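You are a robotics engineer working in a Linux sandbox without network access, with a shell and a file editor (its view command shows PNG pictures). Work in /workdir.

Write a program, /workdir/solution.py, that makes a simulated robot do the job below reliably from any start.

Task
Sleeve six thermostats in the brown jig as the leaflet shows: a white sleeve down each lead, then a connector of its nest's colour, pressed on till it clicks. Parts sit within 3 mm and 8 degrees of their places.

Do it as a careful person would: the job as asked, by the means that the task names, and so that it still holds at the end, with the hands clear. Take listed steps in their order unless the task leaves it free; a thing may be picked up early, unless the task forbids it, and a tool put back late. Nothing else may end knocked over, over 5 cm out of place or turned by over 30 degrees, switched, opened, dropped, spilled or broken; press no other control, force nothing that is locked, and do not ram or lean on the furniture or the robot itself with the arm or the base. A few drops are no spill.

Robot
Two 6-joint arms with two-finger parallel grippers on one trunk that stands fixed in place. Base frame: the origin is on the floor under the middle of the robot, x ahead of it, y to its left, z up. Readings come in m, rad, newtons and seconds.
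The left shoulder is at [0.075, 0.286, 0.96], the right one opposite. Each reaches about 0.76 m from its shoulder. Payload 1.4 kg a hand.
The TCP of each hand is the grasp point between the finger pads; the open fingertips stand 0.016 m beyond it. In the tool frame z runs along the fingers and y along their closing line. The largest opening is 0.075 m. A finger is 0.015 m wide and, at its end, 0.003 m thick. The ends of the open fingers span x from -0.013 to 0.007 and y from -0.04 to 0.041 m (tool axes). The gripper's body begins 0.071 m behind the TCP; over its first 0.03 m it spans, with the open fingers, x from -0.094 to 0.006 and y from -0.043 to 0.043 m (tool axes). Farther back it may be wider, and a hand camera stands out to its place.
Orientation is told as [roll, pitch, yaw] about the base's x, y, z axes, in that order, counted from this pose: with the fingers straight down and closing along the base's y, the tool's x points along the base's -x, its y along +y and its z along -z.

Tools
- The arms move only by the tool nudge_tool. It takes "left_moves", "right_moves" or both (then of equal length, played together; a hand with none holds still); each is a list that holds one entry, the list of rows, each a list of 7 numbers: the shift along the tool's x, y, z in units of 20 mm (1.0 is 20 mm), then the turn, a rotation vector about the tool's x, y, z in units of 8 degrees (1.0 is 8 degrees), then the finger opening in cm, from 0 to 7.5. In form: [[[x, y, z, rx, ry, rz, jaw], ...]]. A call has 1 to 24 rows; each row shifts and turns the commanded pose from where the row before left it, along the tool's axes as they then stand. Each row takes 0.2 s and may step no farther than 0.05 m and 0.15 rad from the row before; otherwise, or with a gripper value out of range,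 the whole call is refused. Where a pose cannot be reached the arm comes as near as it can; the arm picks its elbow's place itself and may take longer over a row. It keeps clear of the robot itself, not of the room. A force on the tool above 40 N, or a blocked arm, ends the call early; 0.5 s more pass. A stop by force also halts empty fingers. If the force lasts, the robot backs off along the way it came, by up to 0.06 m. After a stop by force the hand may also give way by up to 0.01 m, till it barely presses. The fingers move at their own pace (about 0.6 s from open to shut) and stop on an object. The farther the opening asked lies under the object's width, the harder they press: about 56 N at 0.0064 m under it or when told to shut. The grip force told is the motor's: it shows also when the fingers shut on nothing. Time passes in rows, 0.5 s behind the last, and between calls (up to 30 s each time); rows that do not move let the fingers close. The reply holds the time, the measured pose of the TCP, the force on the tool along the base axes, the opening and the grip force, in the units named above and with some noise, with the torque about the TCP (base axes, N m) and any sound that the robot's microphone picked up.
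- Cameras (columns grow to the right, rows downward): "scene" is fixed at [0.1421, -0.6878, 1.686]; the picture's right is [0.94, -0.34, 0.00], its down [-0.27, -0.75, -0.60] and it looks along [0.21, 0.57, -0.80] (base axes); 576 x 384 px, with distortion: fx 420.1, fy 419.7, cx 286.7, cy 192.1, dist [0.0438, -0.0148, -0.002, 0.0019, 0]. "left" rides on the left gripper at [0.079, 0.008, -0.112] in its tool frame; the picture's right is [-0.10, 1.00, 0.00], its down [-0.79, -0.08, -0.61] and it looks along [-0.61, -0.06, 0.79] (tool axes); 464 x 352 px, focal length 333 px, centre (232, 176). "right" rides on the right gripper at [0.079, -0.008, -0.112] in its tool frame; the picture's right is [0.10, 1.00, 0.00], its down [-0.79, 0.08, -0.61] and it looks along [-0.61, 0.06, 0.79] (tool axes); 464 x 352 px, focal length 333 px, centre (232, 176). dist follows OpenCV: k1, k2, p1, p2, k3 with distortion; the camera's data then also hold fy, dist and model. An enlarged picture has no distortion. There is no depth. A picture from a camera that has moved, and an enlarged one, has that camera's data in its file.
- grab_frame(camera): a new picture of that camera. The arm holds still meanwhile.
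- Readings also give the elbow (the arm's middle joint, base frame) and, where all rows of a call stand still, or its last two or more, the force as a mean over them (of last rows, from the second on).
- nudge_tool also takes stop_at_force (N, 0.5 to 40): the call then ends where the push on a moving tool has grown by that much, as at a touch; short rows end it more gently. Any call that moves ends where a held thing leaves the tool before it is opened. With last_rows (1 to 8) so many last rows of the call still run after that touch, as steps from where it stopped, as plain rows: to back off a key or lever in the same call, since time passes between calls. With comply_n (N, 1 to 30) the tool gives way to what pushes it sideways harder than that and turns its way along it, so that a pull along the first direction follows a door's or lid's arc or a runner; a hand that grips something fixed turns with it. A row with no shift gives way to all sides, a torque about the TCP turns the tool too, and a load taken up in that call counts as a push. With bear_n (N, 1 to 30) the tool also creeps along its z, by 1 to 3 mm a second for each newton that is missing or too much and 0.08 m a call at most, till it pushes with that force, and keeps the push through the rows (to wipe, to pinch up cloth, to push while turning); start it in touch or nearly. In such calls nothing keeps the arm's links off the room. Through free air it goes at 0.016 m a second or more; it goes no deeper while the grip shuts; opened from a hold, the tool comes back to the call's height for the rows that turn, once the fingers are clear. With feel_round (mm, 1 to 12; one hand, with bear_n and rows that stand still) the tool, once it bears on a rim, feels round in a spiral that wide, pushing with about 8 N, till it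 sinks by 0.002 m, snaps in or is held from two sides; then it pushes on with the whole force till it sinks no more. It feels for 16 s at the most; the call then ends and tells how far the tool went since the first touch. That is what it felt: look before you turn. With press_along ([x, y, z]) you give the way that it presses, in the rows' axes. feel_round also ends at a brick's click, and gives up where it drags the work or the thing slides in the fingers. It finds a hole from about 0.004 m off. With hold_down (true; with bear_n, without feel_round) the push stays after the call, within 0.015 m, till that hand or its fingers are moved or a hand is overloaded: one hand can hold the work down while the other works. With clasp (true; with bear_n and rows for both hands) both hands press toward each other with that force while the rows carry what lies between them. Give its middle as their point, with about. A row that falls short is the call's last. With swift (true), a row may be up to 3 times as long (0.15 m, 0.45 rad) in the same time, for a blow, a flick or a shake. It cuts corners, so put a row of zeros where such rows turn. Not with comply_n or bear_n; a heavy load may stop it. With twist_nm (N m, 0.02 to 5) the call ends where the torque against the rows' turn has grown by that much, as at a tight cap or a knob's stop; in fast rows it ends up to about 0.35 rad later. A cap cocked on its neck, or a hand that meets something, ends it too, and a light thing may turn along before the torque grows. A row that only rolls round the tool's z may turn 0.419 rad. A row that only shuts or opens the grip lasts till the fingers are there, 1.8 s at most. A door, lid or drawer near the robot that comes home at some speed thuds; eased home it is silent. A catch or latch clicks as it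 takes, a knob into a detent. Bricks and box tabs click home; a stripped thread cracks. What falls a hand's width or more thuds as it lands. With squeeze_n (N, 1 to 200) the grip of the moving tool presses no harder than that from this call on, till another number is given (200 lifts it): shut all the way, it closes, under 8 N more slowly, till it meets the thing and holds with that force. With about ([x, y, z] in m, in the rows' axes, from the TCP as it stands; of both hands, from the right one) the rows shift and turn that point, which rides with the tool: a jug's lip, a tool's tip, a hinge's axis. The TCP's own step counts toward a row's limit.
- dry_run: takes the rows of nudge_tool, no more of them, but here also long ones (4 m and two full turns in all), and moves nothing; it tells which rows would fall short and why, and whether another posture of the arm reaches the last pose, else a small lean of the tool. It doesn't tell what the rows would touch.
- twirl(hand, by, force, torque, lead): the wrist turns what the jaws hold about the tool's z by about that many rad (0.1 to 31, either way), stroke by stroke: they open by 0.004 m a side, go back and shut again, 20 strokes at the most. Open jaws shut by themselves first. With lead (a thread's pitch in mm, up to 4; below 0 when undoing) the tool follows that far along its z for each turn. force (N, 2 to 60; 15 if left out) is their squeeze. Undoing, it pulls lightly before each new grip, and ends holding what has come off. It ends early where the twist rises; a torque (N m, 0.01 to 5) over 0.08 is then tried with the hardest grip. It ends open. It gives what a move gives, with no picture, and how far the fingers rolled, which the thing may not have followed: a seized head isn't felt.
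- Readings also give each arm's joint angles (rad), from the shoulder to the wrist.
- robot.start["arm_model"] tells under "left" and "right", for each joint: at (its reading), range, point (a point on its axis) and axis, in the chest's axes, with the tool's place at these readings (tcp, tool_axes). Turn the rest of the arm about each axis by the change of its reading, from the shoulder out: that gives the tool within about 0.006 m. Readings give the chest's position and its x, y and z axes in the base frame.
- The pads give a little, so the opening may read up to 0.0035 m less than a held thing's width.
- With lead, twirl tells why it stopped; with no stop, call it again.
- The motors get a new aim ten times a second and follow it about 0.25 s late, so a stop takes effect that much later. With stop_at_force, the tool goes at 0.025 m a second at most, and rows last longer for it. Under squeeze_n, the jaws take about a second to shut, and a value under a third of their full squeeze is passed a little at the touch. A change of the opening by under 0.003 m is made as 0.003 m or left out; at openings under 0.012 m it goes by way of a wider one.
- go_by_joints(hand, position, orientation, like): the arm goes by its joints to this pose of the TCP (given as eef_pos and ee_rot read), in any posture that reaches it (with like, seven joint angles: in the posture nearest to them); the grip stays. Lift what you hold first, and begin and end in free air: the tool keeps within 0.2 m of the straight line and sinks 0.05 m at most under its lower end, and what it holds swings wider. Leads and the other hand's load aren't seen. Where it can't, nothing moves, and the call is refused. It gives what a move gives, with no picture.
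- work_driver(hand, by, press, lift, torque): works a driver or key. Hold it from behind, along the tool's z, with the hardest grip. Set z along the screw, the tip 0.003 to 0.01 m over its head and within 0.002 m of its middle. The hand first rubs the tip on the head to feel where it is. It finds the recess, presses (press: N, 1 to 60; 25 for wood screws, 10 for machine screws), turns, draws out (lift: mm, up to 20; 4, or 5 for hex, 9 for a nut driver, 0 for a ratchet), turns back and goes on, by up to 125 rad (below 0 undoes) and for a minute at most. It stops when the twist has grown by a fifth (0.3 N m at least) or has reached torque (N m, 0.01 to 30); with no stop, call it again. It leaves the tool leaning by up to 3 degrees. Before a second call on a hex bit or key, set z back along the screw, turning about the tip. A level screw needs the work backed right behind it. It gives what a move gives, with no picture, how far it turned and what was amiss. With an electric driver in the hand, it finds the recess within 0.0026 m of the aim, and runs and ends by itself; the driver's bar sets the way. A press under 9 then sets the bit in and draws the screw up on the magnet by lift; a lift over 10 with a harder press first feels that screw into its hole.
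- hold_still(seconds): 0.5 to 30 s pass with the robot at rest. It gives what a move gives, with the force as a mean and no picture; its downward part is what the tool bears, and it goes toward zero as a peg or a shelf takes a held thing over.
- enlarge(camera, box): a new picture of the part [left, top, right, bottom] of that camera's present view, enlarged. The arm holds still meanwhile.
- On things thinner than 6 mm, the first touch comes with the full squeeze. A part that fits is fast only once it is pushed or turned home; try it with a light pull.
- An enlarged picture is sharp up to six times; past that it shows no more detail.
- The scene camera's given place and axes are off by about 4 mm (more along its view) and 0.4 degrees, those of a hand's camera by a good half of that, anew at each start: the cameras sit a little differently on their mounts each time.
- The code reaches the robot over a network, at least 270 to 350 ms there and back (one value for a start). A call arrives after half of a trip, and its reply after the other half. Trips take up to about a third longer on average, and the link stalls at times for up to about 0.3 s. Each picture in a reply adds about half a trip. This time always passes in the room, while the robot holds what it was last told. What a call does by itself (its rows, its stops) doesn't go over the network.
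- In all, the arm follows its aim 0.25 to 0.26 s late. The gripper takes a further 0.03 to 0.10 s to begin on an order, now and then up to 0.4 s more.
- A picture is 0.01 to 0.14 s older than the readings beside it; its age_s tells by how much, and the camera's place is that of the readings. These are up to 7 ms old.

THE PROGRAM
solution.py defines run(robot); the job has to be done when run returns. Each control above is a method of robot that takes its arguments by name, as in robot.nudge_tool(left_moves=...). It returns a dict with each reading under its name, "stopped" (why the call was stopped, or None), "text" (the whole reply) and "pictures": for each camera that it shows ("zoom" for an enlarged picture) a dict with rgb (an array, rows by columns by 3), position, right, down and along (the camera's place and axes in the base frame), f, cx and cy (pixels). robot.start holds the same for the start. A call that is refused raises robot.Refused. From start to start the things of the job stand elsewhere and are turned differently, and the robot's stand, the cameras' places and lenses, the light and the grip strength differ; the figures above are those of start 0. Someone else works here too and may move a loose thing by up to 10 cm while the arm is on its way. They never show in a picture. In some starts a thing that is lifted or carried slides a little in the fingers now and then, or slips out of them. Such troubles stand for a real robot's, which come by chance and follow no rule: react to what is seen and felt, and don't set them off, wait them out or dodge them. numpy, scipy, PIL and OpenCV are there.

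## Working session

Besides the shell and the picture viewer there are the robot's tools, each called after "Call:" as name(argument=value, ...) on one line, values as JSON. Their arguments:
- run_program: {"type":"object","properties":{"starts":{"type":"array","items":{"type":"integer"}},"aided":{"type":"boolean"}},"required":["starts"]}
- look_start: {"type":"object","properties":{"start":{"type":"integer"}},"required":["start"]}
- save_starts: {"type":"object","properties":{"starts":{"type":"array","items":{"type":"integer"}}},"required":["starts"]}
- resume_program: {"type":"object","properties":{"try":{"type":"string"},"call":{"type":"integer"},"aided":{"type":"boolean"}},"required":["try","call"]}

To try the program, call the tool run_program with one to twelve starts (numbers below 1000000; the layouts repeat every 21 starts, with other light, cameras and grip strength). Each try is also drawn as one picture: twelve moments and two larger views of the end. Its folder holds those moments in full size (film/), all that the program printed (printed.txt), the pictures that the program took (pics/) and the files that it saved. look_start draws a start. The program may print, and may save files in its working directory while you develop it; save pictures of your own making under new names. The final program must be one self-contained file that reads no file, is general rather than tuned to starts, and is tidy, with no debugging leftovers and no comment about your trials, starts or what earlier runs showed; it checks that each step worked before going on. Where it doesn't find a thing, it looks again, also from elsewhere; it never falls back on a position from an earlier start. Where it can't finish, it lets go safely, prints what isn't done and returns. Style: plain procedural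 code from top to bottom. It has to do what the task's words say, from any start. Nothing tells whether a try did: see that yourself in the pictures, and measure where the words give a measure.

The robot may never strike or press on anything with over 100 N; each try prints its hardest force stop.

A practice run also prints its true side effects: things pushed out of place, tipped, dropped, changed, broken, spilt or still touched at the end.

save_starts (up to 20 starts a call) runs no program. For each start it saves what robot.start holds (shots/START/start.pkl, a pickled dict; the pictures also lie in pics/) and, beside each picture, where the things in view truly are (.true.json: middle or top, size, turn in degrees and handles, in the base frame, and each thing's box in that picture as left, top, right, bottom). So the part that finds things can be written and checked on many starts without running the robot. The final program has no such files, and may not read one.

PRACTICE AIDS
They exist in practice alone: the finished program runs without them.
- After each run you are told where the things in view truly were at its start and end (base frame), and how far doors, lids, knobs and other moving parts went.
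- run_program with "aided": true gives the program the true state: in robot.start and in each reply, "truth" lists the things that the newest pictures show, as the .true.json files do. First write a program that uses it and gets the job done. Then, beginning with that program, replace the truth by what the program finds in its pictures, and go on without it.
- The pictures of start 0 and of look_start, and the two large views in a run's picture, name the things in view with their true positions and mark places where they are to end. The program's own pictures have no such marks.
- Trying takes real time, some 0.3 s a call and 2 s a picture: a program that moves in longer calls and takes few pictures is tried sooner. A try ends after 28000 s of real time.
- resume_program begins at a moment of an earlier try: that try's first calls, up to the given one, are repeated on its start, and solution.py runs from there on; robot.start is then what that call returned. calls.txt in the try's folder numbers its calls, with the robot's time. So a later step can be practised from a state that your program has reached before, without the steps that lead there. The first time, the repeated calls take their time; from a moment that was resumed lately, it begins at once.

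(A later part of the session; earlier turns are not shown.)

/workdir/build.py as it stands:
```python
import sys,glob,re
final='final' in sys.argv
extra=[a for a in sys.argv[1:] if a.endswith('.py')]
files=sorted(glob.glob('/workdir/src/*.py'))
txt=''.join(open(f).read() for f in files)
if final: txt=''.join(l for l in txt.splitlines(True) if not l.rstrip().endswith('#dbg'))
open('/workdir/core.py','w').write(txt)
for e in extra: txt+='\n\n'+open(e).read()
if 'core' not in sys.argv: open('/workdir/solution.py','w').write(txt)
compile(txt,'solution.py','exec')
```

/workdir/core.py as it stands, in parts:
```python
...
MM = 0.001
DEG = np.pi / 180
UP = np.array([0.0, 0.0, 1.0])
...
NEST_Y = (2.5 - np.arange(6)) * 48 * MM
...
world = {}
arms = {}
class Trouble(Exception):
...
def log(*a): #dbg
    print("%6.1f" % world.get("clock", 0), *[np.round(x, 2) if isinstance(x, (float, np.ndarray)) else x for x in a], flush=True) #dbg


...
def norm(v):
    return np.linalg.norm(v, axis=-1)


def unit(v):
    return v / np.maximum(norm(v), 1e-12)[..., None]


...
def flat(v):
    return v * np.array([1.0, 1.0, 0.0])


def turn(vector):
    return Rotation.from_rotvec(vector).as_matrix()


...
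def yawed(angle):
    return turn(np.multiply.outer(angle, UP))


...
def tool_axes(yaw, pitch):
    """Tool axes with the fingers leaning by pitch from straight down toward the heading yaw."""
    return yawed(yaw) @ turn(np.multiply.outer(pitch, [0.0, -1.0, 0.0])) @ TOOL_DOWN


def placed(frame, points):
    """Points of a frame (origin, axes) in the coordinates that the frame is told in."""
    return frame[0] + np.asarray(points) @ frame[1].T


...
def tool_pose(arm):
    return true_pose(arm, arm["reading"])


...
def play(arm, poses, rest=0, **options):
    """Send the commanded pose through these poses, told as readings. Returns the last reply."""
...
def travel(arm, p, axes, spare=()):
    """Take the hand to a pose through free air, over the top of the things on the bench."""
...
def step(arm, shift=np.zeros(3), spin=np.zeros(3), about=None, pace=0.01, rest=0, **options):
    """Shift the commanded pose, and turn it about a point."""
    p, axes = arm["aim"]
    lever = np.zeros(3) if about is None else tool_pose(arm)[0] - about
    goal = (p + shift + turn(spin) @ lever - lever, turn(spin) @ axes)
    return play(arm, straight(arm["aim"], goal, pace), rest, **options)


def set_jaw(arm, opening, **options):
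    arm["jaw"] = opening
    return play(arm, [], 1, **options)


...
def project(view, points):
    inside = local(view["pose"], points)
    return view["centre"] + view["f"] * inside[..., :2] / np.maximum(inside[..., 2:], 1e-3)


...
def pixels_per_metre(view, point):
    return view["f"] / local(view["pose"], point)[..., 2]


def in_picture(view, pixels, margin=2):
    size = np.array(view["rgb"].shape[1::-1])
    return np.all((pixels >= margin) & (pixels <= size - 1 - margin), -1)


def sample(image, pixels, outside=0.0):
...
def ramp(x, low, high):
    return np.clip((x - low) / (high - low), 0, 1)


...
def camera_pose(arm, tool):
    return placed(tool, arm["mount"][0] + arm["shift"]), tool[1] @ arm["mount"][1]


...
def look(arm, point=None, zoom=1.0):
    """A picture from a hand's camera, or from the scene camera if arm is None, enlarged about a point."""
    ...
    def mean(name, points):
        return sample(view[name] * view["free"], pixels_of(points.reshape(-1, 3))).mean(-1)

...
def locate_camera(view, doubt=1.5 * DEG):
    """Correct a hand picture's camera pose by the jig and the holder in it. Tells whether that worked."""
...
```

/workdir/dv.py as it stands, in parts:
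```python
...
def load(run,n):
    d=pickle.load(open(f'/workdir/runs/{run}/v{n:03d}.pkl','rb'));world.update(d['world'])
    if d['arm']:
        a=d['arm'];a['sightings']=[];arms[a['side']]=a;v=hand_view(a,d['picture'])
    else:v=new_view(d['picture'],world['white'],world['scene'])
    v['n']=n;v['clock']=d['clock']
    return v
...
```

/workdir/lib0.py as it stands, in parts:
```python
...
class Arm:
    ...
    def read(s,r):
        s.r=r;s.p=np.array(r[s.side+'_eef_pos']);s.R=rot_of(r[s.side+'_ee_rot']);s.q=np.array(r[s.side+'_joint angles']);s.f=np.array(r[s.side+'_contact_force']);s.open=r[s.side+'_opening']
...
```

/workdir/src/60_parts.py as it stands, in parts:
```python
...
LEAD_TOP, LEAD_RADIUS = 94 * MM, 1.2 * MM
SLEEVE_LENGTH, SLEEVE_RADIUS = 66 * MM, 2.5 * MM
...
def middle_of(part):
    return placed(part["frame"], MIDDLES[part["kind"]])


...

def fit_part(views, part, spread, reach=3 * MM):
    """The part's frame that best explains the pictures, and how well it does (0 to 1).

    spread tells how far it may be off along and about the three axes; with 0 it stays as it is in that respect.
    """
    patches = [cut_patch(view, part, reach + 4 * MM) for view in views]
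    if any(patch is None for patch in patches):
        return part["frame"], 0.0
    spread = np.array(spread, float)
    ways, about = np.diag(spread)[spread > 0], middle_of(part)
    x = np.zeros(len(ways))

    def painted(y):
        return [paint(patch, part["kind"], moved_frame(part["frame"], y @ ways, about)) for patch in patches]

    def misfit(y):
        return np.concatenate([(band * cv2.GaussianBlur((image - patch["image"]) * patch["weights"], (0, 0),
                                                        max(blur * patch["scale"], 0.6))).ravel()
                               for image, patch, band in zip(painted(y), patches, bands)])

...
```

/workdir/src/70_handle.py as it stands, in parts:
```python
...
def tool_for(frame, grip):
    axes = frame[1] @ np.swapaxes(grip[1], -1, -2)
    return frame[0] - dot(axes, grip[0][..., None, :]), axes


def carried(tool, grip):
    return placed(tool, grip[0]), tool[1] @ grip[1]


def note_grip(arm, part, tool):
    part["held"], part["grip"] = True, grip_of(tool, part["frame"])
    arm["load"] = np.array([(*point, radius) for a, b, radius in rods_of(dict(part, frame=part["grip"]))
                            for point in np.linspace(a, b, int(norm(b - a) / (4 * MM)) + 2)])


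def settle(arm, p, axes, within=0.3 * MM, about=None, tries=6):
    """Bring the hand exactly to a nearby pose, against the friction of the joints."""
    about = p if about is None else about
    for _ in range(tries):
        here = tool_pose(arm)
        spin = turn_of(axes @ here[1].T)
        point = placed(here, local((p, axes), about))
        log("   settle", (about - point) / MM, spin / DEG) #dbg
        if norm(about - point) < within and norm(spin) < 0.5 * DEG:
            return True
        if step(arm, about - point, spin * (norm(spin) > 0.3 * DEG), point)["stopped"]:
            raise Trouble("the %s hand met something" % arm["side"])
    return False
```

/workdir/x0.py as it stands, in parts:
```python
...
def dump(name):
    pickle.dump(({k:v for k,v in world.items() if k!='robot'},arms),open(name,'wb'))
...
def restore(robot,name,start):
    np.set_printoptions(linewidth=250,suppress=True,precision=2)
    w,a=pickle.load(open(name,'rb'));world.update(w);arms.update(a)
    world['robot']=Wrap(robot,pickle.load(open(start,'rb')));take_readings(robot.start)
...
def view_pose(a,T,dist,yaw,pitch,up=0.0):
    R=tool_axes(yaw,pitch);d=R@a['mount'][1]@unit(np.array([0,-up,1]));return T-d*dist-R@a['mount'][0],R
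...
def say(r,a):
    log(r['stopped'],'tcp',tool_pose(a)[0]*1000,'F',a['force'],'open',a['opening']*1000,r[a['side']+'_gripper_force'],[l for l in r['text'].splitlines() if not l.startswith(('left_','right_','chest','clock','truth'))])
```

```bash
cd /workdir && cat > a5.py <<'EOF'
exec(open('dv.py').read())
D=pickle.load(open('runs/013_start5/log.pkl','rb'))
prev=None
for i,(tag,t,qc,q,raw,aim,rd,F) in enumerate(D[:74]):
    if prev is not None and (i<30 or i>37):print('%-6s'%tag,'dcmd',(qc-prev[0])[:5]/DEG,'dq',(q-prev[1])[:5]/DEG,'lag',(qc-q)/DEG,'mm',(aim[0]-rd[0])/MM)
    prev=(qc,q)
EOF
python3 a5.py
```

```text
rest   dcmd [0. 0. 0. 0. 0.] dq [-0.02 -0.01  0.01 -0.01  0.07] lag [-0.02  0.16  0.02 -0.51 -0.28  0.17] mm [ 2.  -0.2 -0.6]
rest   dcmd [0. 0. 0. 0. 0.] dq [ 0.01 -0.02  0.05 -0.08 -0.06] lag [-0.03  0.18 -0.03 -0.43 -0.22  0.07] mm [ 1.9 -0.2 -0.6]
rest   dcmd [0. 0. 0. 0. 0.] dq [ 0.01  0.01 -0.01  0.   -0.01] lag [-0.04  0.18 -0.02 -0.43 -0.22  0.06] mm [ 1.9 -0.3 -0.6]
step   dcmd [-0.01 -0.01 -0.04  0.04  0.  ] dq [-0.03  0.06 -0.13  0.07  0.02] lag [-0.02  0.11  0.07 -0.46 -0.23  0.08] mm [ 1.54 -0.24 -0.61]
rest   dcmd [0. 0. 0. 0. 0.] dq [ 0.04 -0.01 -0.03  0.04 -0.02] lag [-0.06  0.12  0.11 -0.5  -0.21  0.04] mm [ 1.64 -0.54 -0.81]
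step   dcmd [ 0.02 -0.05 -0.02  0.07 -0.01] dq [-0.    0.02 -0.03  0.01  0.  ] lag [-0.04  0.05  0.11 -0.44 -0.22  0.06] mm [ 1.38 -0.43 -0.42]
step   dcmd [-0.04  0.06 -0.   -0.06  0.02] dq [ 0.01  0.01 -0.01  0.   -0.01] lag [-0.09  0.11  0.12 -0.51 -0.19  0.01] mm [ 1.66 -0.74 -0.8 ]
step   dcmd [-0.62 -0.29  0.52 -0.24  0.3 ] dq [-0.68 -0.1   0.33 -0.29  0.02] lag [-0.04 -0.08  0.31 -0.46  0.08 -0.49] mm [ 0.44 -0.29 -0.53]
rest   dcmd [0. 0. 0. 0. 0.] dq [-0.01 -0.    0.03 -0.02  0.01] lag [-0.02 -0.08  0.28 -0.44  0.08 -0.48] mm [ 0.44 -0.19 -0.43]
step   dcmd [-0.01 -0.08  0.15 -0.07  0.01] dq [-0.03 -0.05  0.32 -0.16  0.02] lag [-0.01 -0.1   0.11 -0.36  0.07 -0.47] mm [0.97 0.09 0.6 ]
step   dcmd [ 0.12  0.16 -0.2   0.04 -0.06] dq [ 0.12  0.02 -0.11 -0.02 -0.01] lag [-0.01  0.04  0.02 -0.29  0.02 -0.37] mm [ 1.08  0.03 -0.03]
step   dcmd [-0.05  0.06 -0.11  0.05  0.02] dq [-0.03  0.01 -0.01  0.    0.01] lag [-0.03  0.1  -0.09 -0.24  0.02 -0.38] mm [1.39 0.03 0.08]
rest   dcmd [0. 0. 0. 0. 0.] dq [0. 0. 0. 0. 0.] lag [-0.03  0.1  -0.09 -0.24  0.02 -0.38] mm [1.39 0.03 0.08]
step   dcmd [-0.1   0.02  0.19 -0.21  0.05] dq [-0.08  0.01  0.05 -0.12  0.01] lag [-0.05  0.11  0.05 -0.33  0.07 -0.45] mm [ 1.09 -0.21 -0.64]
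step   dcmd [ 0.1  -0.02  0.51 -0.49 -0.05] dq [ 0.04  0.01  0.42 -0.37  0.01] lag [ 0.01  0.08  0.14 -0.45  0.01 -0.35] mm [ 0.97  0.13 -0.76]
step   dcmd [ 0.08 -0.01 -0.04  0.05 -0.04] dq [ 0.   -0.01  0.04 -0.03 -0.  ] lag [ 0.08  0.08  0.06 -0.37 -0.03 -0.29] mm [ 0.91  0.67 -0.45]
rest   dcmd [0. 0. 0. 0. 0.] dq [0. 0. 0. 0. 0.] lag [ 0.08  0.08  0.06 -0.37 -0.03 -0.29] mm [ 0.91  0.67 -0.45]
step   dcmd [-0.03  0.01 -0.   -0.01  0.01] dq [ 0.    0.01  0.01 -0.02  0.  ] lag [ 0.05  0.08  0.04 -0.35 -0.01 -0.31] mm [ 1.02  0.47 -0.39]
step   dcmd [-0.48  0.23 -1.05  0.81  0.23] dq [-0.38  0.23 -1.11  0.36  0.14] lag [-0.05  0.09  0.1   0.09  0.08 -0.54] mm [-0.8  -0.85 -1.36]
step   dcmd [ 0.01  0.09 -0.15  0.06 -0.01] dq [-0.07  0.14 -0.13 -0.01  0.03] lag [ 0.04  0.04  0.08  0.17  0.04 -0.46] mm [-1.09 -0.31 -0.98]
rest   dcmd [0. 0. 0. 0. 0.] dq [-0.    0.01 -0.04  0.03  0.  ] lag [ 0.04  0.03  0.12  0.14  0.03 -0.46] mm [-1.19 -0.31 -1.08]
step   dcmd [ 0.39  0.65 -1.79  1.15 -0.19] dq [ 0.29  0.54 -1.74  1.14 -0.12] lag [ 0.14  0.13  0.07  0.14 -0.03 -0.23] mm [-1.28  0.41 -1.57]
step   dcmd [-0.03  0.72 -0.48 -0.24  0.01] dq [ 0.02  0.68 -0.41  0.01  0.06] lag [ 0.09  0.16 -0.   -0.1  -0.08 -0.27] mm [ 0.15  0.32 -1.09]
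step   dcmd [-0.4   0.04 -0.24  0.2   0.19] dq [-0.33  0.02 -0.17 -0.03  0.1 ] lag [ 0.01  0.18 -0.08  0.13  0.02 -0.44] mm [-0.23 -0.25 -1.1 ]
rest   dcmd [0. 0. 0. 0. 0.] dq [-0.01 -0.01  0.01 -0.    0.01] lag [ 0.03  0.19 -0.09  0.13  0.01 -0.42] mm [-0.23 -0.15 -1.1 ]
step   dcmd [ 0.14  0.41 -0.04 -0.36 -0.07] dq [ 0.14  0.42 -0.12 -0.01 -0.06] lag [ 0.03  0.17 -0.   -0.22  0.   -0.43] mm [ 0.73  0.14 -0.97]
step   dcmd [-0.04 -0.08 -0.    0.08  0.02] dq [ 0.01  0.02 -0.07  0.05 -0.  ] lag [-0.02  0.07  0.06 -0.19  0.03 -0.47] mm [ 0.5  -0.31 -0.65]
step   dcmd [ 0.13 -0.12  0.3  -0.18 -0.06] dq [ 0.04 -0.08  0.46 -0.21  0.04] lag [ 0.07  0.03 -0.09 -0.16 -0.08 -0.3 ] mm [1.   0.45 0.54]
rest   dcmd [0. 0. 0. 0. 0.] dq [0. 0. 0. 0. 0.] lag [ 0.07  0.03 -0.09 -0.16 -0.08 -0.3 ] mm [1.   0.45 0.54]
step   dcmd [ 0.51 -0.04  0.19 -0.15 -0.24] dq [ 0.35 -0.06  0.17  0.   -0.  ] lag [ 0.15 -0.07  0.25 -0.23 -0.17 -0.12] mm [-0.49  0.52 -0.53]
dither dcmd [-0.  0.  0.  0.  0.] dq [ 0.19  0.04  0.13 -0.17 -0.04] lag [-0.04 -0.11  0.12 -0.06 -0.13 -0.08] mm [ 0.01 -0.78  0.27]
step   dcmd [-0.25  0.66 -0.63 -0.03  0.12] dq [-0.32  0.42 -0.33 -0.03  0.05] lag [ 0.03  0.13 -0.18 -0.06 -0.05 -0.33] mm [1.05 0.15 0.09]
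dither dcmd [-0.  0.  0.  0.  0.] dq [ 0.05  0.23 -0.22  0.05 -0.03] lag [-0.02 -0.1   0.04 -0.11 -0.03 -0.17] mm [ 0.45 -0.25  0.69]
step   dcmd [ 0.24  0.23 -0.42  0.19 -0.12] dq [ 0.14 -0.04 -0.33  0.02  0.  ] lag [ 0.08  0.17 -0.05  0.06 -0.15  0.07] mm [-0.25  0.22 -1.08]
dither dcmd [-0.  0.  0. -0.  0.] dq [ 0.03  0.04  0.49 -0.24 -0.06] lag [ 0.05  0.13 -0.54  0.3  -0.09 -0.16] mm [1.35 0.52 1.62]
step   dcmd [-0.29 -0.26  1.05 -0.79  0.14] dq [-0.2  -0.    0.49 -0.32  0.02] lag [-0.04 -0.13  0.02 -0.18  0.03 -0.39] mm [ 0.88 -0.27  1.11]
dither dcmd [ 0.  0.  0. -0. -0.] dq [-0.03 -0.13 -0.03 -0.19  0.  ] lag [-0.01  0.    0.05  0.01  0.03 -0.26] mm [-0.22 -0.27 -0.29]
step   dcmd [ 0.21  0.36 -0.46  0.1  -0.1 ] dq [ 0.19  0.11 -0.3   0.07 -0.01] lag [ 0.01  0.25 -0.11  0.04 -0.06 -0.09] mm [ 0.19 -0.09 -1.31]
dither dcmd [ 0.  0.  0.  0. -0.] dq [-0.05  0.22 -0.18  0.07  0.11] lag [ 0.06  0.02  0.07 -0.03 -0.17 -0.1 ] mm [-0.21 -0.19 -0.51]
step   dcmd [ 0.32 -0.15  0.83 -0.68 -0.15] dq [ 0.36 -0.14  1.05 -0.51 -0.08] lag [ 0.02  0.01 -0.15 -0.2  -0.25  0.11] mm [1.64 0.06 1.02]
dither dcmd [ 0.  0.  0.  0. -0.] dq [-0.05 -0.04 -0.12 -0.01 -0.03] lag [ 0.06  0.05 -0.03 -0.19 -0.21 -0.05] mm [0.84 0.16 0.02]
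step   dcmd [ 0.23  0.09  0.93 -1.02 -0.11] dq [ 0.17  0.08  0.68 -0.59 -0.02] lag [ 0.12  0.06  0.22 -0.62 -0.3   0.1 ] mm [ 1.11  0.6  -0.88]
dither dcmd [ 0.  0. -0.  0.  0.] dq [ 0.09 -0.01  0.5  -0.71 -0.16] lag [ 0.04  0.08 -0.28  0.09 -0.14 -0.07] mm [1.01 0.2  0.82]
step   dcmd [-0.19  0.06 -0.14  0.08  0.09] dq [-0.08  0.11 -0.18  0.13  0.01] lag [-0.06  0.03 -0.23  0.04 -0.07 -0.21] mm [ 1.29 -0.46  1.04]
dither dcmd [ 0.  0.  0.  0. -0.] dq [-0.12  0.21 -0.44  0.22  0.05] lag [ 0.05 -0.18  0.2  -0.19 -0.12 -0.01] mm [-0.11  0.04  0.54]
down   dcmd [ 0.    0.07  0.14 -0.2   0.  ] dq [ 0.01  0.02 -0.05  0.03 -0.  ] lag [ 0.04 -0.14  0.4  -0.42 -0.11 -0.01] mm [-0.21 -0.06 -0.56]
down   dcmd [ 0.    0.07  0.14 -0.2   0.  ] dq [-0.03  0.05 -0.02  0.03  0.01] lag [ 0.07 -0.12  0.55 -0.66 -0.13  0.01] mm [-0.21  0.14 -1.26]
down   dcmd [ 0.    0.07  0.14 -0.2   0.  ] dq [-0.04 -0.02  0.16 -0.03  0.02] lag [ 0.11 -0.03  0.53 -0.83 -0.15  0.04] mm [ 0.39  0.64 -1.56]
down   dcmd [ 0.    0.07  0.14 -0.2   0.  ] dq [ 0.11  0.2   0.1  -0.07 -0.13] lag [ 0.   -0.17  0.56 -0.97 -0.02 -0.11] mm [ 1.09  0.24 -0.56]
down   dcmd [ 0.    0.07  0.14 -0.2   0.  ] dq [-0.01 -0.13  0.39 -0.49 -0.  ] lag [ 0.02  0.03  0.32 -0.69 -0.02 -0.09] mm [ 0.99  0.34 -1.06]
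down   dcmd [ 0.    0.07  0.13 -0.2   0.  ] dq [ 0.04  0.17  0.02 -0.2   0.04] lag [-0.02 -0.08  0.43 -0.69 -0.06 -0.03] mm [ 0.69 -0.16 -0.86]
down   dcmd [ 0.    0.07  0.13 -0.2   0.  ] dq [-0.03  0.21 -0.13  0.04  0.02] lag [ 0.   -0.21  0.7  -0.94 -0.08 -0.11] mm [ 0.39 -0.16 -0.96]
down   dcmd [ 0.    0.07  0.13 -0.2   0.  ] dq [-0.01 -0.1   0.51 -0.41  0.01] lag [ 0.01 -0.04  0.32 -0.73 -0.08 -0.1 ] mm [ 1.29  0.24 -0.46]
down   dcmd [ 0.    0.07  0.13 -0.2   0.  ] dq [-0.04  0.02  0.04 -0.06  0.02] lag [ 0.06  0.01  0.41 -0.87 -0.1  -0.06] mm [ 1.19  0.54 -1.16]
down   dcmd [ 0.    0.07  0.13 -0.2   0.  ] dq [ 0.    0.13  0.09 -0.22 -0.  ] lag [ 0.05 -0.05  0.45 -0.85 -0.1  -0.06] mm [ 0.99  0.44 -0.96]
up     dcmd [ 0.   -0.07 -0.13  0.2   0.  ] dq [-0.04 -0.01 -0.01  0.02  0.02] lag [ 0.1  -0.11  0.33 -0.67 -0.12 -0.02] mm [ 0.89  0.74 -0.06]
up     dcmd [ 0.   -0.07 -0.13  0.2   0.  ] dq [ 0.09 -0.02 -0.07 -0.14  0.  ] lag [ 0.01 -0.17  0.27 -0.33 -0.13  0.  ] mm [ 0.19 -0.26  0.24]
up     dcmd [ 0.   -0.07 -0.13  0.2   0.  ] dq [-0.03  0.02 -0.26  0.18 -0.02] lag [ 0.03 -0.26  0.39 -0.3  -0.11 -0.03] mm [-0.51 -0.26  0.24]
up     dcmd [ 0.   -0.07 -0.13  0.2   0.  ] dq [ 0.   -0.05  0.05 -0.    0.03] lag [ 0.03 -0.29  0.21 -0.09 -0.13  0.02] mm [-0.31 -0.26  1.14]
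up     dcmd [ 0.   -0.07 -0.13  0.2   0.  ] dq [ 0.03 -0.05 -0.02  0.12 -0.01] lag [-0.   -0.3   0.09 -0.01 -0.12 -0.01] mm [ 0.09 -0.36  1.84]
up     dcmd [ 0.   -0.07 -0.14  0.2   0.  ] dq [-0.02 -0.07 -0.18  0.25  0.01] lag [ 0.02 -0.3   0.14 -0.06 -0.13  0.01] mm [-0.01 -0.26  1.64]
up     dcmd [ 0.   -0.07 -0.14  0.2   0.  ] dq [ 0.02  0.03 -0.43  0.4  -0.07] lag [-0.01 -0.4   0.43 -0.26 -0.06 -0.11] mm [-0.61 -0.56  1.04]
up     dcmd [ 0.   -0.07 -0.14  0.2   0.  ] dq [-0.09 -0.13  0.08  0.05  0.04] lag [ 0.09 -0.34  0.22 -0.1  -0.11 -0.03] mm [-0.41  0.24  1.54]
up     dcmd [ 0.   -0.07 -0.14  0.2   0.  ] dq [ 0.01 -0.   -0.33  0.28  0.02] lag [ 0.08 -0.4   0.41 -0.18 -0.13  0.02] mm [-1.01 -0.06  1.04]
up     dcmd [ 0.   -0.07 -0.14  0.2   0.  ] dq [ 0.07 -0.06 -0.    0.12 -0.09] lag [ 0.01 -0.41  0.27 -0.09 -0.04 -0.05] mm [-0.51 -0.26  1.74]
```

```bash
cd /workdir && grep -n hold_still runs/012_start5/calls.txt; python3 - <<'EOF'
p='/workdir/x0.py';s=open(p).read()
s=s.replace(""",[l for l in r['text'].splitlines() if not l.startswith(('left_','right_','chest','clock','truth'))])""",""",'lag',(a['aim'][0]-a['reading'][0])*1000,[l[:300] for l in r['text'].splitlines() if not l.startswith(('left_','right_','chest','clock','truth','left j','right j'))])""")
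s+='''
def near(name,p,d=0.04):
    T=world['robot'].grab_frame(camera='scene').get('truth',[])
    log(*['%s %s yaw %s tilt %s z %s'%(t['name'][-12:],t['centre'],t['yaw'],t['tilt'],t['foot_top_z']) for t in T if name in t['name'] and norm(flat(np.array(t['centre'])-p))<d])
'''
open(p,'w').write(s)
p='/workdir/src/70_handle.py';s=open(p).read()
s=s.replace('''        log("   settle", (about - point) / MM, spin / DEG) #dbg
''','').replace('step(arm, about - point, spin * (norm(spin) > 0.3 * DEG), point)','step(arm, gain * (about - point), gain * spin * (norm(spin) > 0.5 * DEG), point, rest=1)').replace('''        if step(arm''','''        gain = 0.9 if norm(about - point) > 3 * MM else 0.6
        if step(arm''').replace('norm(spin) < 0.5 * DEG:','norm(spin) < 0.7 * DEG:').replace('within=0.3 * MM','within=0.5 * MM')
open(p,'w').write(s)
EOF
cat > e2.py <<'EOF'
def run(robot):
    restore(robot,'/workdir/runs/012_start5/state.pkl','/workdir/runs/009_start5/start.pkl')
    a=arms['left'];t=world['parts'][5]
    nest=(placed(world['jig'],(0,NEST_Y[0],0.002)),world['jig'][1]@yawed(-90*DEG))
    for off in ((1.5,0,0),(0,2,0),(-1.5,-1.5,0)):
        G=tool_for((nest[0]+np.array(off)*MM,nest[1]),t['grip'])
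        log(settle(a,*G,about=nest[0]),(carried(tool_pose(a),t['grip'])[0]-nest[0])*1000)
        r=play(a,[],2,bear_n=8,feel_round=3,press_along=(a['aim'][1].T@-UP).tolist());say(r,a)
        a['aim']=a['reading']
        log((carried(tool_pose(a),t['grip'])[0]-nest[0])*1000);look(a,nest[0],3);near('thermo',nest[0])
        step(a,0.012*UP,rest=1)
    G=tool_for((nest[0]+np.array((2.5,0,0))*MM,nest[1]),t['grip'])
    settle(a,*G,about=nest[0])
    for k in range(7):
        r=step(a,-1.5*MM*UP,rest=2);say(r,a)
    near('thermo',nest[0])
EOF
python3 build.py x0.py e2.py
```

```text
29:29 55.5 s hold_still
57:57 92.0 s hold_still
```

Call:
resume_program(try="runs/012_start5", call=57, aided=true)

```text
start 5: the program ran to its end; ended at 194 s after 44 calls; force stops 0; side effects: sl stat5 is still touched; picture: runs/014_start5/film.png
truly, at the start (base frame, m): stiff-lead thermostat middle [0.478, 0.196, 0.787], turned 160.0 degrees; short sleeve middle [0.537, -0.313, 0.777], turned -90.0 degrees; stiff-lead thermostat middle [0.632, 0.037, 0.787], turned 178.0 degrees; short sleeve middle [0.537, -0.355, 0.777], turned -90.0 degrees; stiff-lead thermostat middle [0.585, 0.182, 0.787], turned 124.0 degrees; short sleeve middle [0.537, -0.397, 0.777], turned -90.0 degrees; stiff-lead thermostat middle [0.432, -0.044, 0.787], turned -168.0 degrees; short sleeve middle [0.581, -0.313, 0.777], turned -90.0 degrees; stiff-lead thermostat middle [0.692, 0.234, 0.787], turned -1.0 degrees; short sleeve middle [0.581, -0.355, 0.777], turned -90.0 degrees; stiff-lead thermostat middle [0.402, 0.019, 0.787], turned -120.0 degrees; short sleeve middle [0.581, -0.397, 0.777], turned -90.0 degrees; red connector middle [0.486, -0.074, 0.753], turned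 -153.0 degrees; blue connector middle [0.369, -0.328, 0.745], turned 162.0 degrees; yellow connector middle [0.508, -0.117, 0.759], turned 48.0 degrees; blue connector middle [0.503, -0.274, 0.745], turned 178.0 degrees
truly, at the end (base frame, m): stiff-lead thermostat middle [0.478, 0.196, 0.787], turned 160.0 degrees; stiff-lead thermostat middle [0.632, 0.037, 0.787], turned 178.0 degrees; stiff-lead thermostat middle [0.585, 0.182, 0.787], turned 124.0 degrees; short sleeve middle [0.537, -0.397, 0.777], turned -90.0 degrees; stiff-lead thermostat middle [0.432, -0.044, 0.787], turned -168.0 degrees; stiff-lead thermostat middle [0.692, 0.234, 0.787], turned -1.0 degrees; stiff-lead thermostat middle [0.487, 0.02, 0.798], turned -92.0 degrees; blue connector middle [0.369, -0.328, 0.745], turned 162.0 degrees; red connector middle [0.373, -0.223, 0.745], turned -81.0 degrees; yellow connector middle [0.423, -0.244, 0.745], turned -45.0 degrees; sleeving leaflet middle [0.802, -0.107, 0.873], turned -97.0 degrees; ceramic push pin middle [0.503, 0.41, 0.758], turned -90.0 degrees; ceramic spacer middle [0.455, 0.41, 0.767], turned -90.0 degrees; washer middle [0.503, 0.454, 0.765], turned -90.0 degrees; ceramic spacer middle [0.455, 0.454, 0.767], turned -90.0 degrees; square ceramic tube middle [0.551, 0.454, 0.761], turned -90.0 degrees
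  99.5 False [ 1.   -0.11 -0.68]
 117.1 None tcp [480.55  23.45 779.38] F [-1.2  0.6  8.7] open 0.7 57.9 lag [ 1.23 -2.57 11.62] ['the left tool went since the first touch: [-0.0011, 0.0005, -0.0039]']
 117.1 [ 1.9   1.67 -9.4 ]
 117.1 d thermostat [0.485, 0.02, 0.796] yaw -91.0 tilt 0 z [0.749, 0.843]
 127.2 False [-0.4   2.68 -1.17]
 145.3 None tcp [481.89  22.19 779.14] F [-6.4  4.  10.9] open 0.7 57.8 lag [16.11 -9.28 25.11] ['the left tool went since the first touch: [0.0004, -0.0001, -0.0001]']
 145.3 [ 1.62  0.81 -9.72]
 145.3 d thermostat [0.487, 0.021, 0.796] yaw -90.0 tilt 2 z [0.749, 0.844]
 155.3 False [-2.79 -1.44 -0.83]
 173.0 None tcp [477.57  19.92 783.09] F [-3.1  0.8 10.2] open 1.0 57.9 lag [ 3.88 -6.76 14.64] ['the left tool went since the first touch: [0.0003, 0.0001, -0.0009]']
 173.0 [-0.89 -2.58 -5.64]
 173.0 d thermostat [0.483, 0.019, 0.8] yaw -92.0 tilt 3 z [0.753, 0.848]
 184.8 None tcp [483.21  20.4  787.9 ] F [ 1.9 -0.9 -1.7] open 1.0 57.8 lag [ 17.04 -11.48  17.15] []
 186.2 None tcp [483.3   20.5  787.51] F [ 1.7 -1.7  0.1] open 1.0 58.3 lag [ 16.94 -11.58  16.05] []
 187.6 None tcp [483.3   20.7  786.71] F [ 0.7 -1.9  0.3] open 1.0 58.2 lag [ 16.94 -11.78  15.35] []
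 189.1 None tcp [483.2   20.78 785.81] F [-0.6 -1.2  1. ] open 1.0 59.0 lag [ 17.14 -11.68  14.75] []
 190.6 None tcp [482.72  21.15 784.42] F [ 0.8 -1.2  2.4] open 1.0 57.7 lag [ 17.84 -11.68  14.65] []
 192.0 None tcp [482.55  21.14 784.03] F [ 0.8 -1.3  4.1] open 1.0 58.0 lag [ 17.94 -11.78  13.55] []
 193.4 None tcp [482.47  21.32 782.44] F [-1.1 -0.2  2.4] open 1.0 58.1 lag [ 18.04 -11.88  13.65] []
 193.4 d thermostat [0.487, 0.02, 0.798] yaw -92.0 tilt 3 z [0.751, 0.846]
```

```bash
cd /workdir && python3 - <<'EOF'
p='/workdir/src/60_parts.py';s=open(p).read()
s=s.replace('''def fit_part(views, part, spread, reach=3 * MM):
    """The part's frame that best explains the pictures, and how well it does (0 to 1).

    spread tells how far it may be off along and about the three axes; with 0 it stays as it is in that respect.
    """''','''def freedom(shifts=(), turns=()):
    return np.array([np.r_[v, 0, 0, 0] for v in shifts] + [np.r_[0, 0, 0, v] for v in turns])


ON_LEVEL = freedom(5 * MM * np.eye(3)[:2], [0.2 * UP])


def fit_part(views, part, ways, reach=3 * MM):
    """The part's frame that best explains the pictures, and how well it does (0 to 1).

    ways holds the shifts and turns by which it may be off.
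    """''')
s=s.replace('''    spread = np.array(spread, float)
    ways, about = np.diag(spread)[spread > 0], middle_of(part)
    x = np.zeros(len(ways))
''','''    x, about = np.zeros(len(ways)), middle_of(part)
''')
s+='''

def across_view(view, point, direction=UP):
    """The direction square to both the line of sight and a rod."""
    return unit(np.cross(direction, point - view["pose"][0]))


def find_rod(view, a, b, radius, reach, slant):
    """How far a rod lies beside the line from a to b at both ends, and how clearly its two sides show (0 to 1)."""
    side, pitch = across_view(view, a, b - a), 0.05 * MM
    offsets = np.arange(-int((reach + radius + MM) / pitch), int((reach + radius + MM) / pitch) + 1) * pitch
    stations = np.linspace(0, 1, 60)
    pixels = project(view, a + stations[:, None, None] * (b - a) + offsets[:, None] * side)
    blur = max(0.1 * MM, 0.7 / pixels_per_metre(view, a)) / pitch
    strip = np.log(sample(view["rgb"], pixels) + 15)
    slope = norm(ndimage.gaussian_filter(strip, (1.2, blur, 0), order=(0, 1, 0))) * blur
    visible = ndimage.minimum_filter((sample(view["free"], pixels) > 0.99) & in_picture(view, pixels), (5, int(6 * blur)))
    edge = slope / (slope + 0.03) * visible
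    half = int(round(radius / pitch))
    pair = np.sqrt(np.roll(edge, half, 1) * np.roll(edge, -half, 1))
    usable = (np.roll(visible, half, 1) & np.roll(visible, -half, 1))[:, len(offsets) // 2]
    if usable.sum() < 8:
        return 0.0, 0.0, 0.0
    middle = stations[usable].mean()
    leans = np.arange(-int(slant / (2 * pitch)), int(slant / (2 * pitch)) + 1) * 2 * pitch
    places = np.flatnonzero(abs(offsets) <= reach)
    columns = places + np.round(np.multiply.outer(leans, stations[usable] - middle) / pitch).astype(int)[..., None]
    score = np.take_along_axis(pair[usable][None], columns.clip(0, len(offsets) - 1), 2).mean(1)
    weights = ramp(score, score.max() - 0.02, score.max())
    weights *= abs(places - places[score.max(0).argmax()]) < 0.5 * MM / pitch
    lean, place = weights.sum(1) @ leans / weights.sum(), weights.sum(0) @ offsets[places] / weights.sum()
    return place - middle * lean, place + (1 - middle) * lean, score.max()


def find_sleeve_end(view, frame, reach):
    """How far the lower end of a sleeve lies up its axis from where it is thought to be, or None."""
    heights = np.arange(-reach - 2 * MM, reach + 2 * MM, 0.1 * MM)
    side = across_view(view, frame[0], frame[1][:, 2])
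    points = frame[0] + heights[:, None, None] * frame[1][:, 2] + np.array([-1.8, 1.8])[:, None] * MM * side
    pixels = project(view, points)
    pale = np.log(sample(view["rgb"].min(2), pixels) + 15).mean(1)
    rise = (pale[20:] - pale[:-20]) * in_picture(view, pixels).all(1)[:-20] * (sample(view["free"], pixels).min(1)[:-20] > 0.99)
    if rise.max() < 0.25:
        return None
    sight = unit(frame[0] - view["pose"][0]) @ frame[1][:, 2]
    return heights[10:-10][rise > 0.9 * rise.max()][0] + 0.7 * MM + 1.7 * MM * abs(sight) / np.sqrt(1 - sight ** 2)
'''
open(p,'w').write(s)
p='/workdir/src/70_handle.py';s=open(p).read()
s+='''

def lower(arm, part, goal, drop, pace=1.5 * MM, press=3 * MM):
    """Lower a held part by drop, keeping its foot over the goal. Tells whether it came to bear on something."""
    first, lag = carried(tool_pose(arm), part["grip"])[0][2], None
    for _ in range(int(drop / pace) + 8):
        foot = carried(tool_pose(arm), part["grip"])[0]
        if first - foot[2] > drop - 0.4 * MM:
            return False
        down = min(pace, max(drop - first + foot[2], 1 * MM))
        if step(arm, 0.5 * flat(goal - foot) - down * UP, rest=1)["stopped"]:
            return True
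        behind = arm["reading"][0][2] - arm["aim"][0][2]
        log("   lower", (carried(tool_pose(arm), part["grip"])[0] - goal) / MM, behind / MM, arm["force"]) #dbg
        lag = behind if lag is None else min(lag, behind)
        if behind > max(lag, 0.5 * MM) + press:
            return True
    return True


def wiggle(arm, about, radius, twist):
    """Stir the commanded pose round in a spiral that opens and closes again."""
    p, axes = arm["aim"]
    lever = tool_pose(arm)[0] - about
    poses = []
    for i in range(1, 23):
        size = min(i / 8, 1, (22 - i) / 6)
        spin = yawed(size * twist * np.sin(i * 0.6))
        poses.append((p + size * radius * yawed(i * 0.95)[:, 0] + spin @ lever - lever, spin @ axes))
    return play(arm, poses, 1)


def measure_over(arm, watcher, part, tip, reach):
    """Find anew how the part sits in the hand, as measured from the lead whose tip is given, by two cameras."""
    frame = carried(tool_pose(arm), part["grip"])
    axis, length = frame[1][:, 2], 25 * MM
    sides, misses, rises = [], [], []
    for who in (arm, watcher):
        distance = norm(camera_pose(who, tool_pose(who))[0] - tip)
        view = look(who, (tip + frame[0]) / 2 - 2 * MM * UP, min(6.0, distance / (75 * MM)))
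        lead, _, clear = find_rod(view, tip - 2 * MM * UP, tip - 32 * MM * UP, LEAD_RADIUS, reach, 0.6 * MM)
        side = across_view(view, tip)
        view["pose"] = (view["pose"][0] - lead * side, view["pose"][1])
        if part["kind"] == "sleeve":
            low, high, quality = find_rod(view, frame[0] + 2 * MM * axis, frame[0] + (length + 2 * MM) * axis,
                                          SLEEVE_RADIUS, reach, 3 * MM)
            rise = find_sleeve_end(view, (frame[0] + low * side, frame[1]), 10 * MM) if who is watcher else None
        else:
            ways = freedom([4 * MM * side, 4 * MM * UP], [0.05 * np.cross(side, UP)])
            found, quality = fit_part([view], dict(part, frame=frame), ways, reach)
            low, high = (placed(found, [0 * UP, length * UP]) - placed(frame, [0 * UP, length * UP])) @ side
            rise = found[0][2] - frame[0][2]
        log("  over", view["n"], who["side"], "lead", lead / MM, clear, "part", low / MM, high / MM, quality, rise and rise / MM) #dbg
        sides.append(side[:2])
        misses.append((low, high))
        rises += [rise] * (rise is not None)
    low, high = np.c_[np.linalg.solve(sides, misses).T, np.zeros(2)]
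    spin = np.cross(axis, (high - low) / length)
    part["frame"] = (frame[0] + low + UP * (np.mean(rises) if rises else 0), turn(spin) @ frame[1])
    note_grip(arm, part, tool_pose(arm))


def upright_over(arm, part, foot):
    """The tool pose near the present one in which the held part stands upright at foot."""
    frame = carried(tool_pose(arm), part["grip"])
    return tool_for((foot, turn(np.cross(frame[1][:, 2], UP)) @ frame[1]), part["grip"])
'''
open(p,'w').write(s)
EOF
cat > e2.py <<'EOF'
def run(robot):
    restore(robot,'/workdir/runs/012_start5/state.pkl','/workdir/runs/009_start5/start.pkl')
    a=arms['left'];t=world['parts'][5]
    nest=(placed(world['jig'],(0,NEST_Y[0],0.003)),world['jig'][1]@yawed(-90*DEG))
    goal=nest[0]+np.array([1.2,-0.8,0])*MM
    log(lower(a,t,goal,10*MM))
    say(wiggle(a,nest[0],1.5*MM,2*DEG),a);log((carried(tool_pose(a),t['grip'])[0]-nest[0])*1000);near('thermo',nest[0])
    log(lower(a,t,nest[0],4*MM,press=2*MM))
    step(a,1.5*MM*UP)
    set_jaw(a,0.02);t['held']=False;a['load']=None;t['frame']=(nest[0]-9*MM*UP,nest[1])
    v=look(a,nest[0],1.6);log(locate_camera(v),v['fit'][:2]);v=look(a,nest[0],3);f,q=fit_part([v],t,ON_LEVEL);log((f[0]-t['frame'][0])/MM,q)
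    near('thermo',nest[0])
    tip=t['frame'][0]+LEAD_TOP*UP
    a['jaw']=0.06
    travel(a,*view_pose(a,tip,0.26,-60*DEG,12*DEG,0.2));look(a)
    b=arms['right'];s=world['parts'][8];b['jaw']=0.02
    R=tool_axes(0*DEG,28*DEG);g=s['frame'][0]+0.042*UP
    travel(b,g+0.05*UP-0.04*R[:,2],R);v=look(b);log(locate_camera(v),v['fit'][:2])
    travel(b,g,R);settle(b,g,R,0.7*MM)
    v=look(b,g-0.012*UP,2.5);r=find_rod(v,s['frame'][0]+0.018*UP,g,SLEEVE_RADIUS,4*MM,2*MM);log(np.array(r)*1000)
    say(set_jaw(b,0),b);note_grip(b,s,tool_pose(b))
    step(b,0.03*UP,pace=0.004);look(b)
    G=tool_for((tip+8*MM*UP,yawed(30*DEG)),s['grip'])
    travel(b,*G)
    for k in range(3):
        measure_over(b,a,s,tip,4*MM);log('foot',(s['frame'][0]-tip)/MM,s['frame'][1][:,2]/DEG)
        settle(b,*upright_over(b,s,tip+5*MM*UP),0.7*MM,about=tip+5*MM*UP,tries=3)
    near('',tip)
    log(lower(b,s,tip,14*MM))
    look(a,tip,4);look(b,tip,2);near('',tip)
    log(lower(b,s,tip,72*MM,8*MM))
    look(a,tip-0.05*UP,2);near('',tip)
    set_jaw(b,0.02);s['held']=False;b['load']=None;s['frame']=(t['frame'][0]+10*MM*UP,np.eye(3))
    near('',tip)
    travel(b,tool_pose(b)[0]+0.1*UP-0.02*tool_pose(b)[1][:,2],tool_pose(b)[1])
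    look(a,tip-0.04*UP,2);near('',tip)
    dump('state.pkl');world['robot'].hold_still(seconds=0.5)
EOF
python3 build.py x0.py e2.py
```

```text
(no output)
```

Call:
resume_program(try="runs/012_start5", call=57, aided=true)

```text
start 5: the program crashed; ended at 144 s after 37 calls; force stops 0; side effects: sl sleeve2 is still touched; picture: runs/015_start5/film.png
truly, at the start (base frame, m): stiff-lead thermostat middle [0.478, 0.196, 0.787], turned 160.0 degrees; short sleeve middle [0.537, -0.313, 0.777], turned -90.0 degrees; stiff-lead thermostat middle [0.632, 0.037, 0.787], turned 178.0 degrees; short sleeve middle [0.537, -0.355, 0.777], turned -90.0 degrees; stiff-lead thermostat middle [0.585, 0.182, 0.787], turned 124.0 degrees; short sleeve middle [0.537, -0.397, 0.777], turned -90.0 degrees; stiff-lead thermostat middle [0.432, -0.044, 0.787], turned -168.0 degrees; short sleeve middle [0.581, -0.313, 0.777], turned -90.0 degrees; stiff-lead thermostat middle [0.692, 0.234, 0.787], turned -1.0 degrees; short sleeve middle [0.581, -0.355, 0.777], turned -90.0 degrees; stiff-lead thermostat middle [0.402, 0.019, 0.787], turned -120.0 degrees; short sleeve middle [0.581, -0.397, 0.777], turned -90.0 degrees; red connector middle [0.486, -0.074, 0.753], turned -153.0 degrees; blue connector middle [0.369, -0.328, 0.745], turned 162.0 degrees; yellow connector middle [0.508, -0.117, 0.759], turned 48.0 degrees; blue connector middle [0.503, -0.274, 0.745], turned 178.0 degrees
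truly, at the end (base frame, m): stiff-lead thermostat middle [0.478, 0.196, 0.787], turned 160.0 degrees; short sleeve middle [0.537, -0.313, 0.777], turned -90.0 degrees; stiff-lead thermostat middle [0.632, 0.037, 0.787], turned 178.0 degrees; short sleeve middle [0.537, -0.355, 0.777], turned -90.0 degrees; stiff-lead thermostat middle [0.585, 0.182, 0.787], turned 124.0 degrees; short sleeve middle [0.536, -0.395, 0.805], turned -91.0 degrees; stiff-lead thermostat middle [0.432, -0.044, 0.787], turned -168.0 degrees; short sleeve middle [0.581, -0.313, 0.777], turned -90.0 degrees; stiff-lead thermostat middle [0.692, 0.234, 0.787], turned -1.0 degrees; short sleeve middle [0.581, -0.355, 0.777], turned -90.0 degrees; stiff-lead thermostat middle [0.486, 0.02, 0.796], turned -90.0 degrees; short sleeve middle [0.581, -0.397, 0.777], turned -90.0 degrees; red connector middle [0.486, -0.074, 0.753], turned -153.0 degrees; blue connector middle [0.369, -0.328, 0.745], turned 162.0 degrees; yellow connector middle [0.508, -0.117, 0.759], turned 48.0 degrees; red connector middle [0.373, -0.223, 0.745], turned -81.0 degrees
  93.2    lower [-0.19  0.7   2.48] -2.2 [-3.8  2.4  1.1]
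  94.5    lower [0.2  0.56 1.29] -1.9 [-0.4  1.1  2. ]
  95.7    lower [0.34 0.44 0.59] -1.1 [-0.2  0.7  1.2]
  97.0    lower [-0.13  0.71 -1.88] -2.1 [-3.7  3.5  1.3]
  98.2    lower [-0.19  0.34 -3.67] -2.4 [-4.9  3.   0.4]
  99.5    lower [-0.03  0.56 -4.46] -1.7 [ 2.  -1.2  2.3]
 100.7    lower [ 0.03  0.74 -4.94] -0.7 [-5.6  4.2  2.6]
 102.0    lower [-0.11  0.63 -5.34] 0.4 [0.9 0.3 5.5]
 103.2    lower [-0.27  0.61 -5.74] 1.5 [-4.8  3.7  5.6]
 104.4    lower [-0.58  0.63 -6.51] 2.2 [-5.8  4.7  8.3]
 105.7    lower [-0.22  0.48 -9.1 ] 0.6 [-1.2  2.1  6.3]
 105.7 False
 111.1 None tcp [480.89  18.02 780.72] F [-0.7  1.1  5.1] open 0.7 58.2 lag [-0.79 -3.18 -0.5 ] []
 111.1 [ 0.02 -2.2  -9.16]
 111.1 d thermostat [0.486, 0.019, 0.796] yaw -90.0 tilt 1 z [0.749, 0.843]
 112.9    lower [-0.04 -1.88 -9.75] 1.4 [-1.2  0.1  8.2]
 114.1    lower [ 0.38 -0.87 -9.96] 2.7 [ 0.9 -1.  10.6]
 115.4    lower [  0.34  -0.73 -10.36] 3.8 [ 1.4 -0.4 12.3]
 115.4 True
 117.7 True (np.int64(114), np.int64(118))
 117.7 [ 1.3  -1.24  0.  ] 0.9
 117.7 d thermostat [0.486, 0.02, 0.796] yaw -90.0 tilt 0 z [0.749, 0.843]
 122.6 off goal left [ 0.02 -0.77  4.14] [ 0.68  0.32 -0.45]
 128.3 False (np.int64(21), np.int64(37))
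 139.1 [ -2.6   -2.44 914.95]
 140.8 None tcp [ 532.89 -395.79  786.27] F [ 4.1 -1.4 -0.2] open 4.1 57.1 lag [-2.1   1.6   3.71] []
Traceback (most recent call last):
  File "solution.py", line 1170, in run
    travel(b,*G)
    ~~~~~~^^^^^^
  File "solution.py", line 436, in travel
    raise Trouble("no free way for the %s arm" % arm["side"])
<run_path>.Trouble: no free way for the right arm
```

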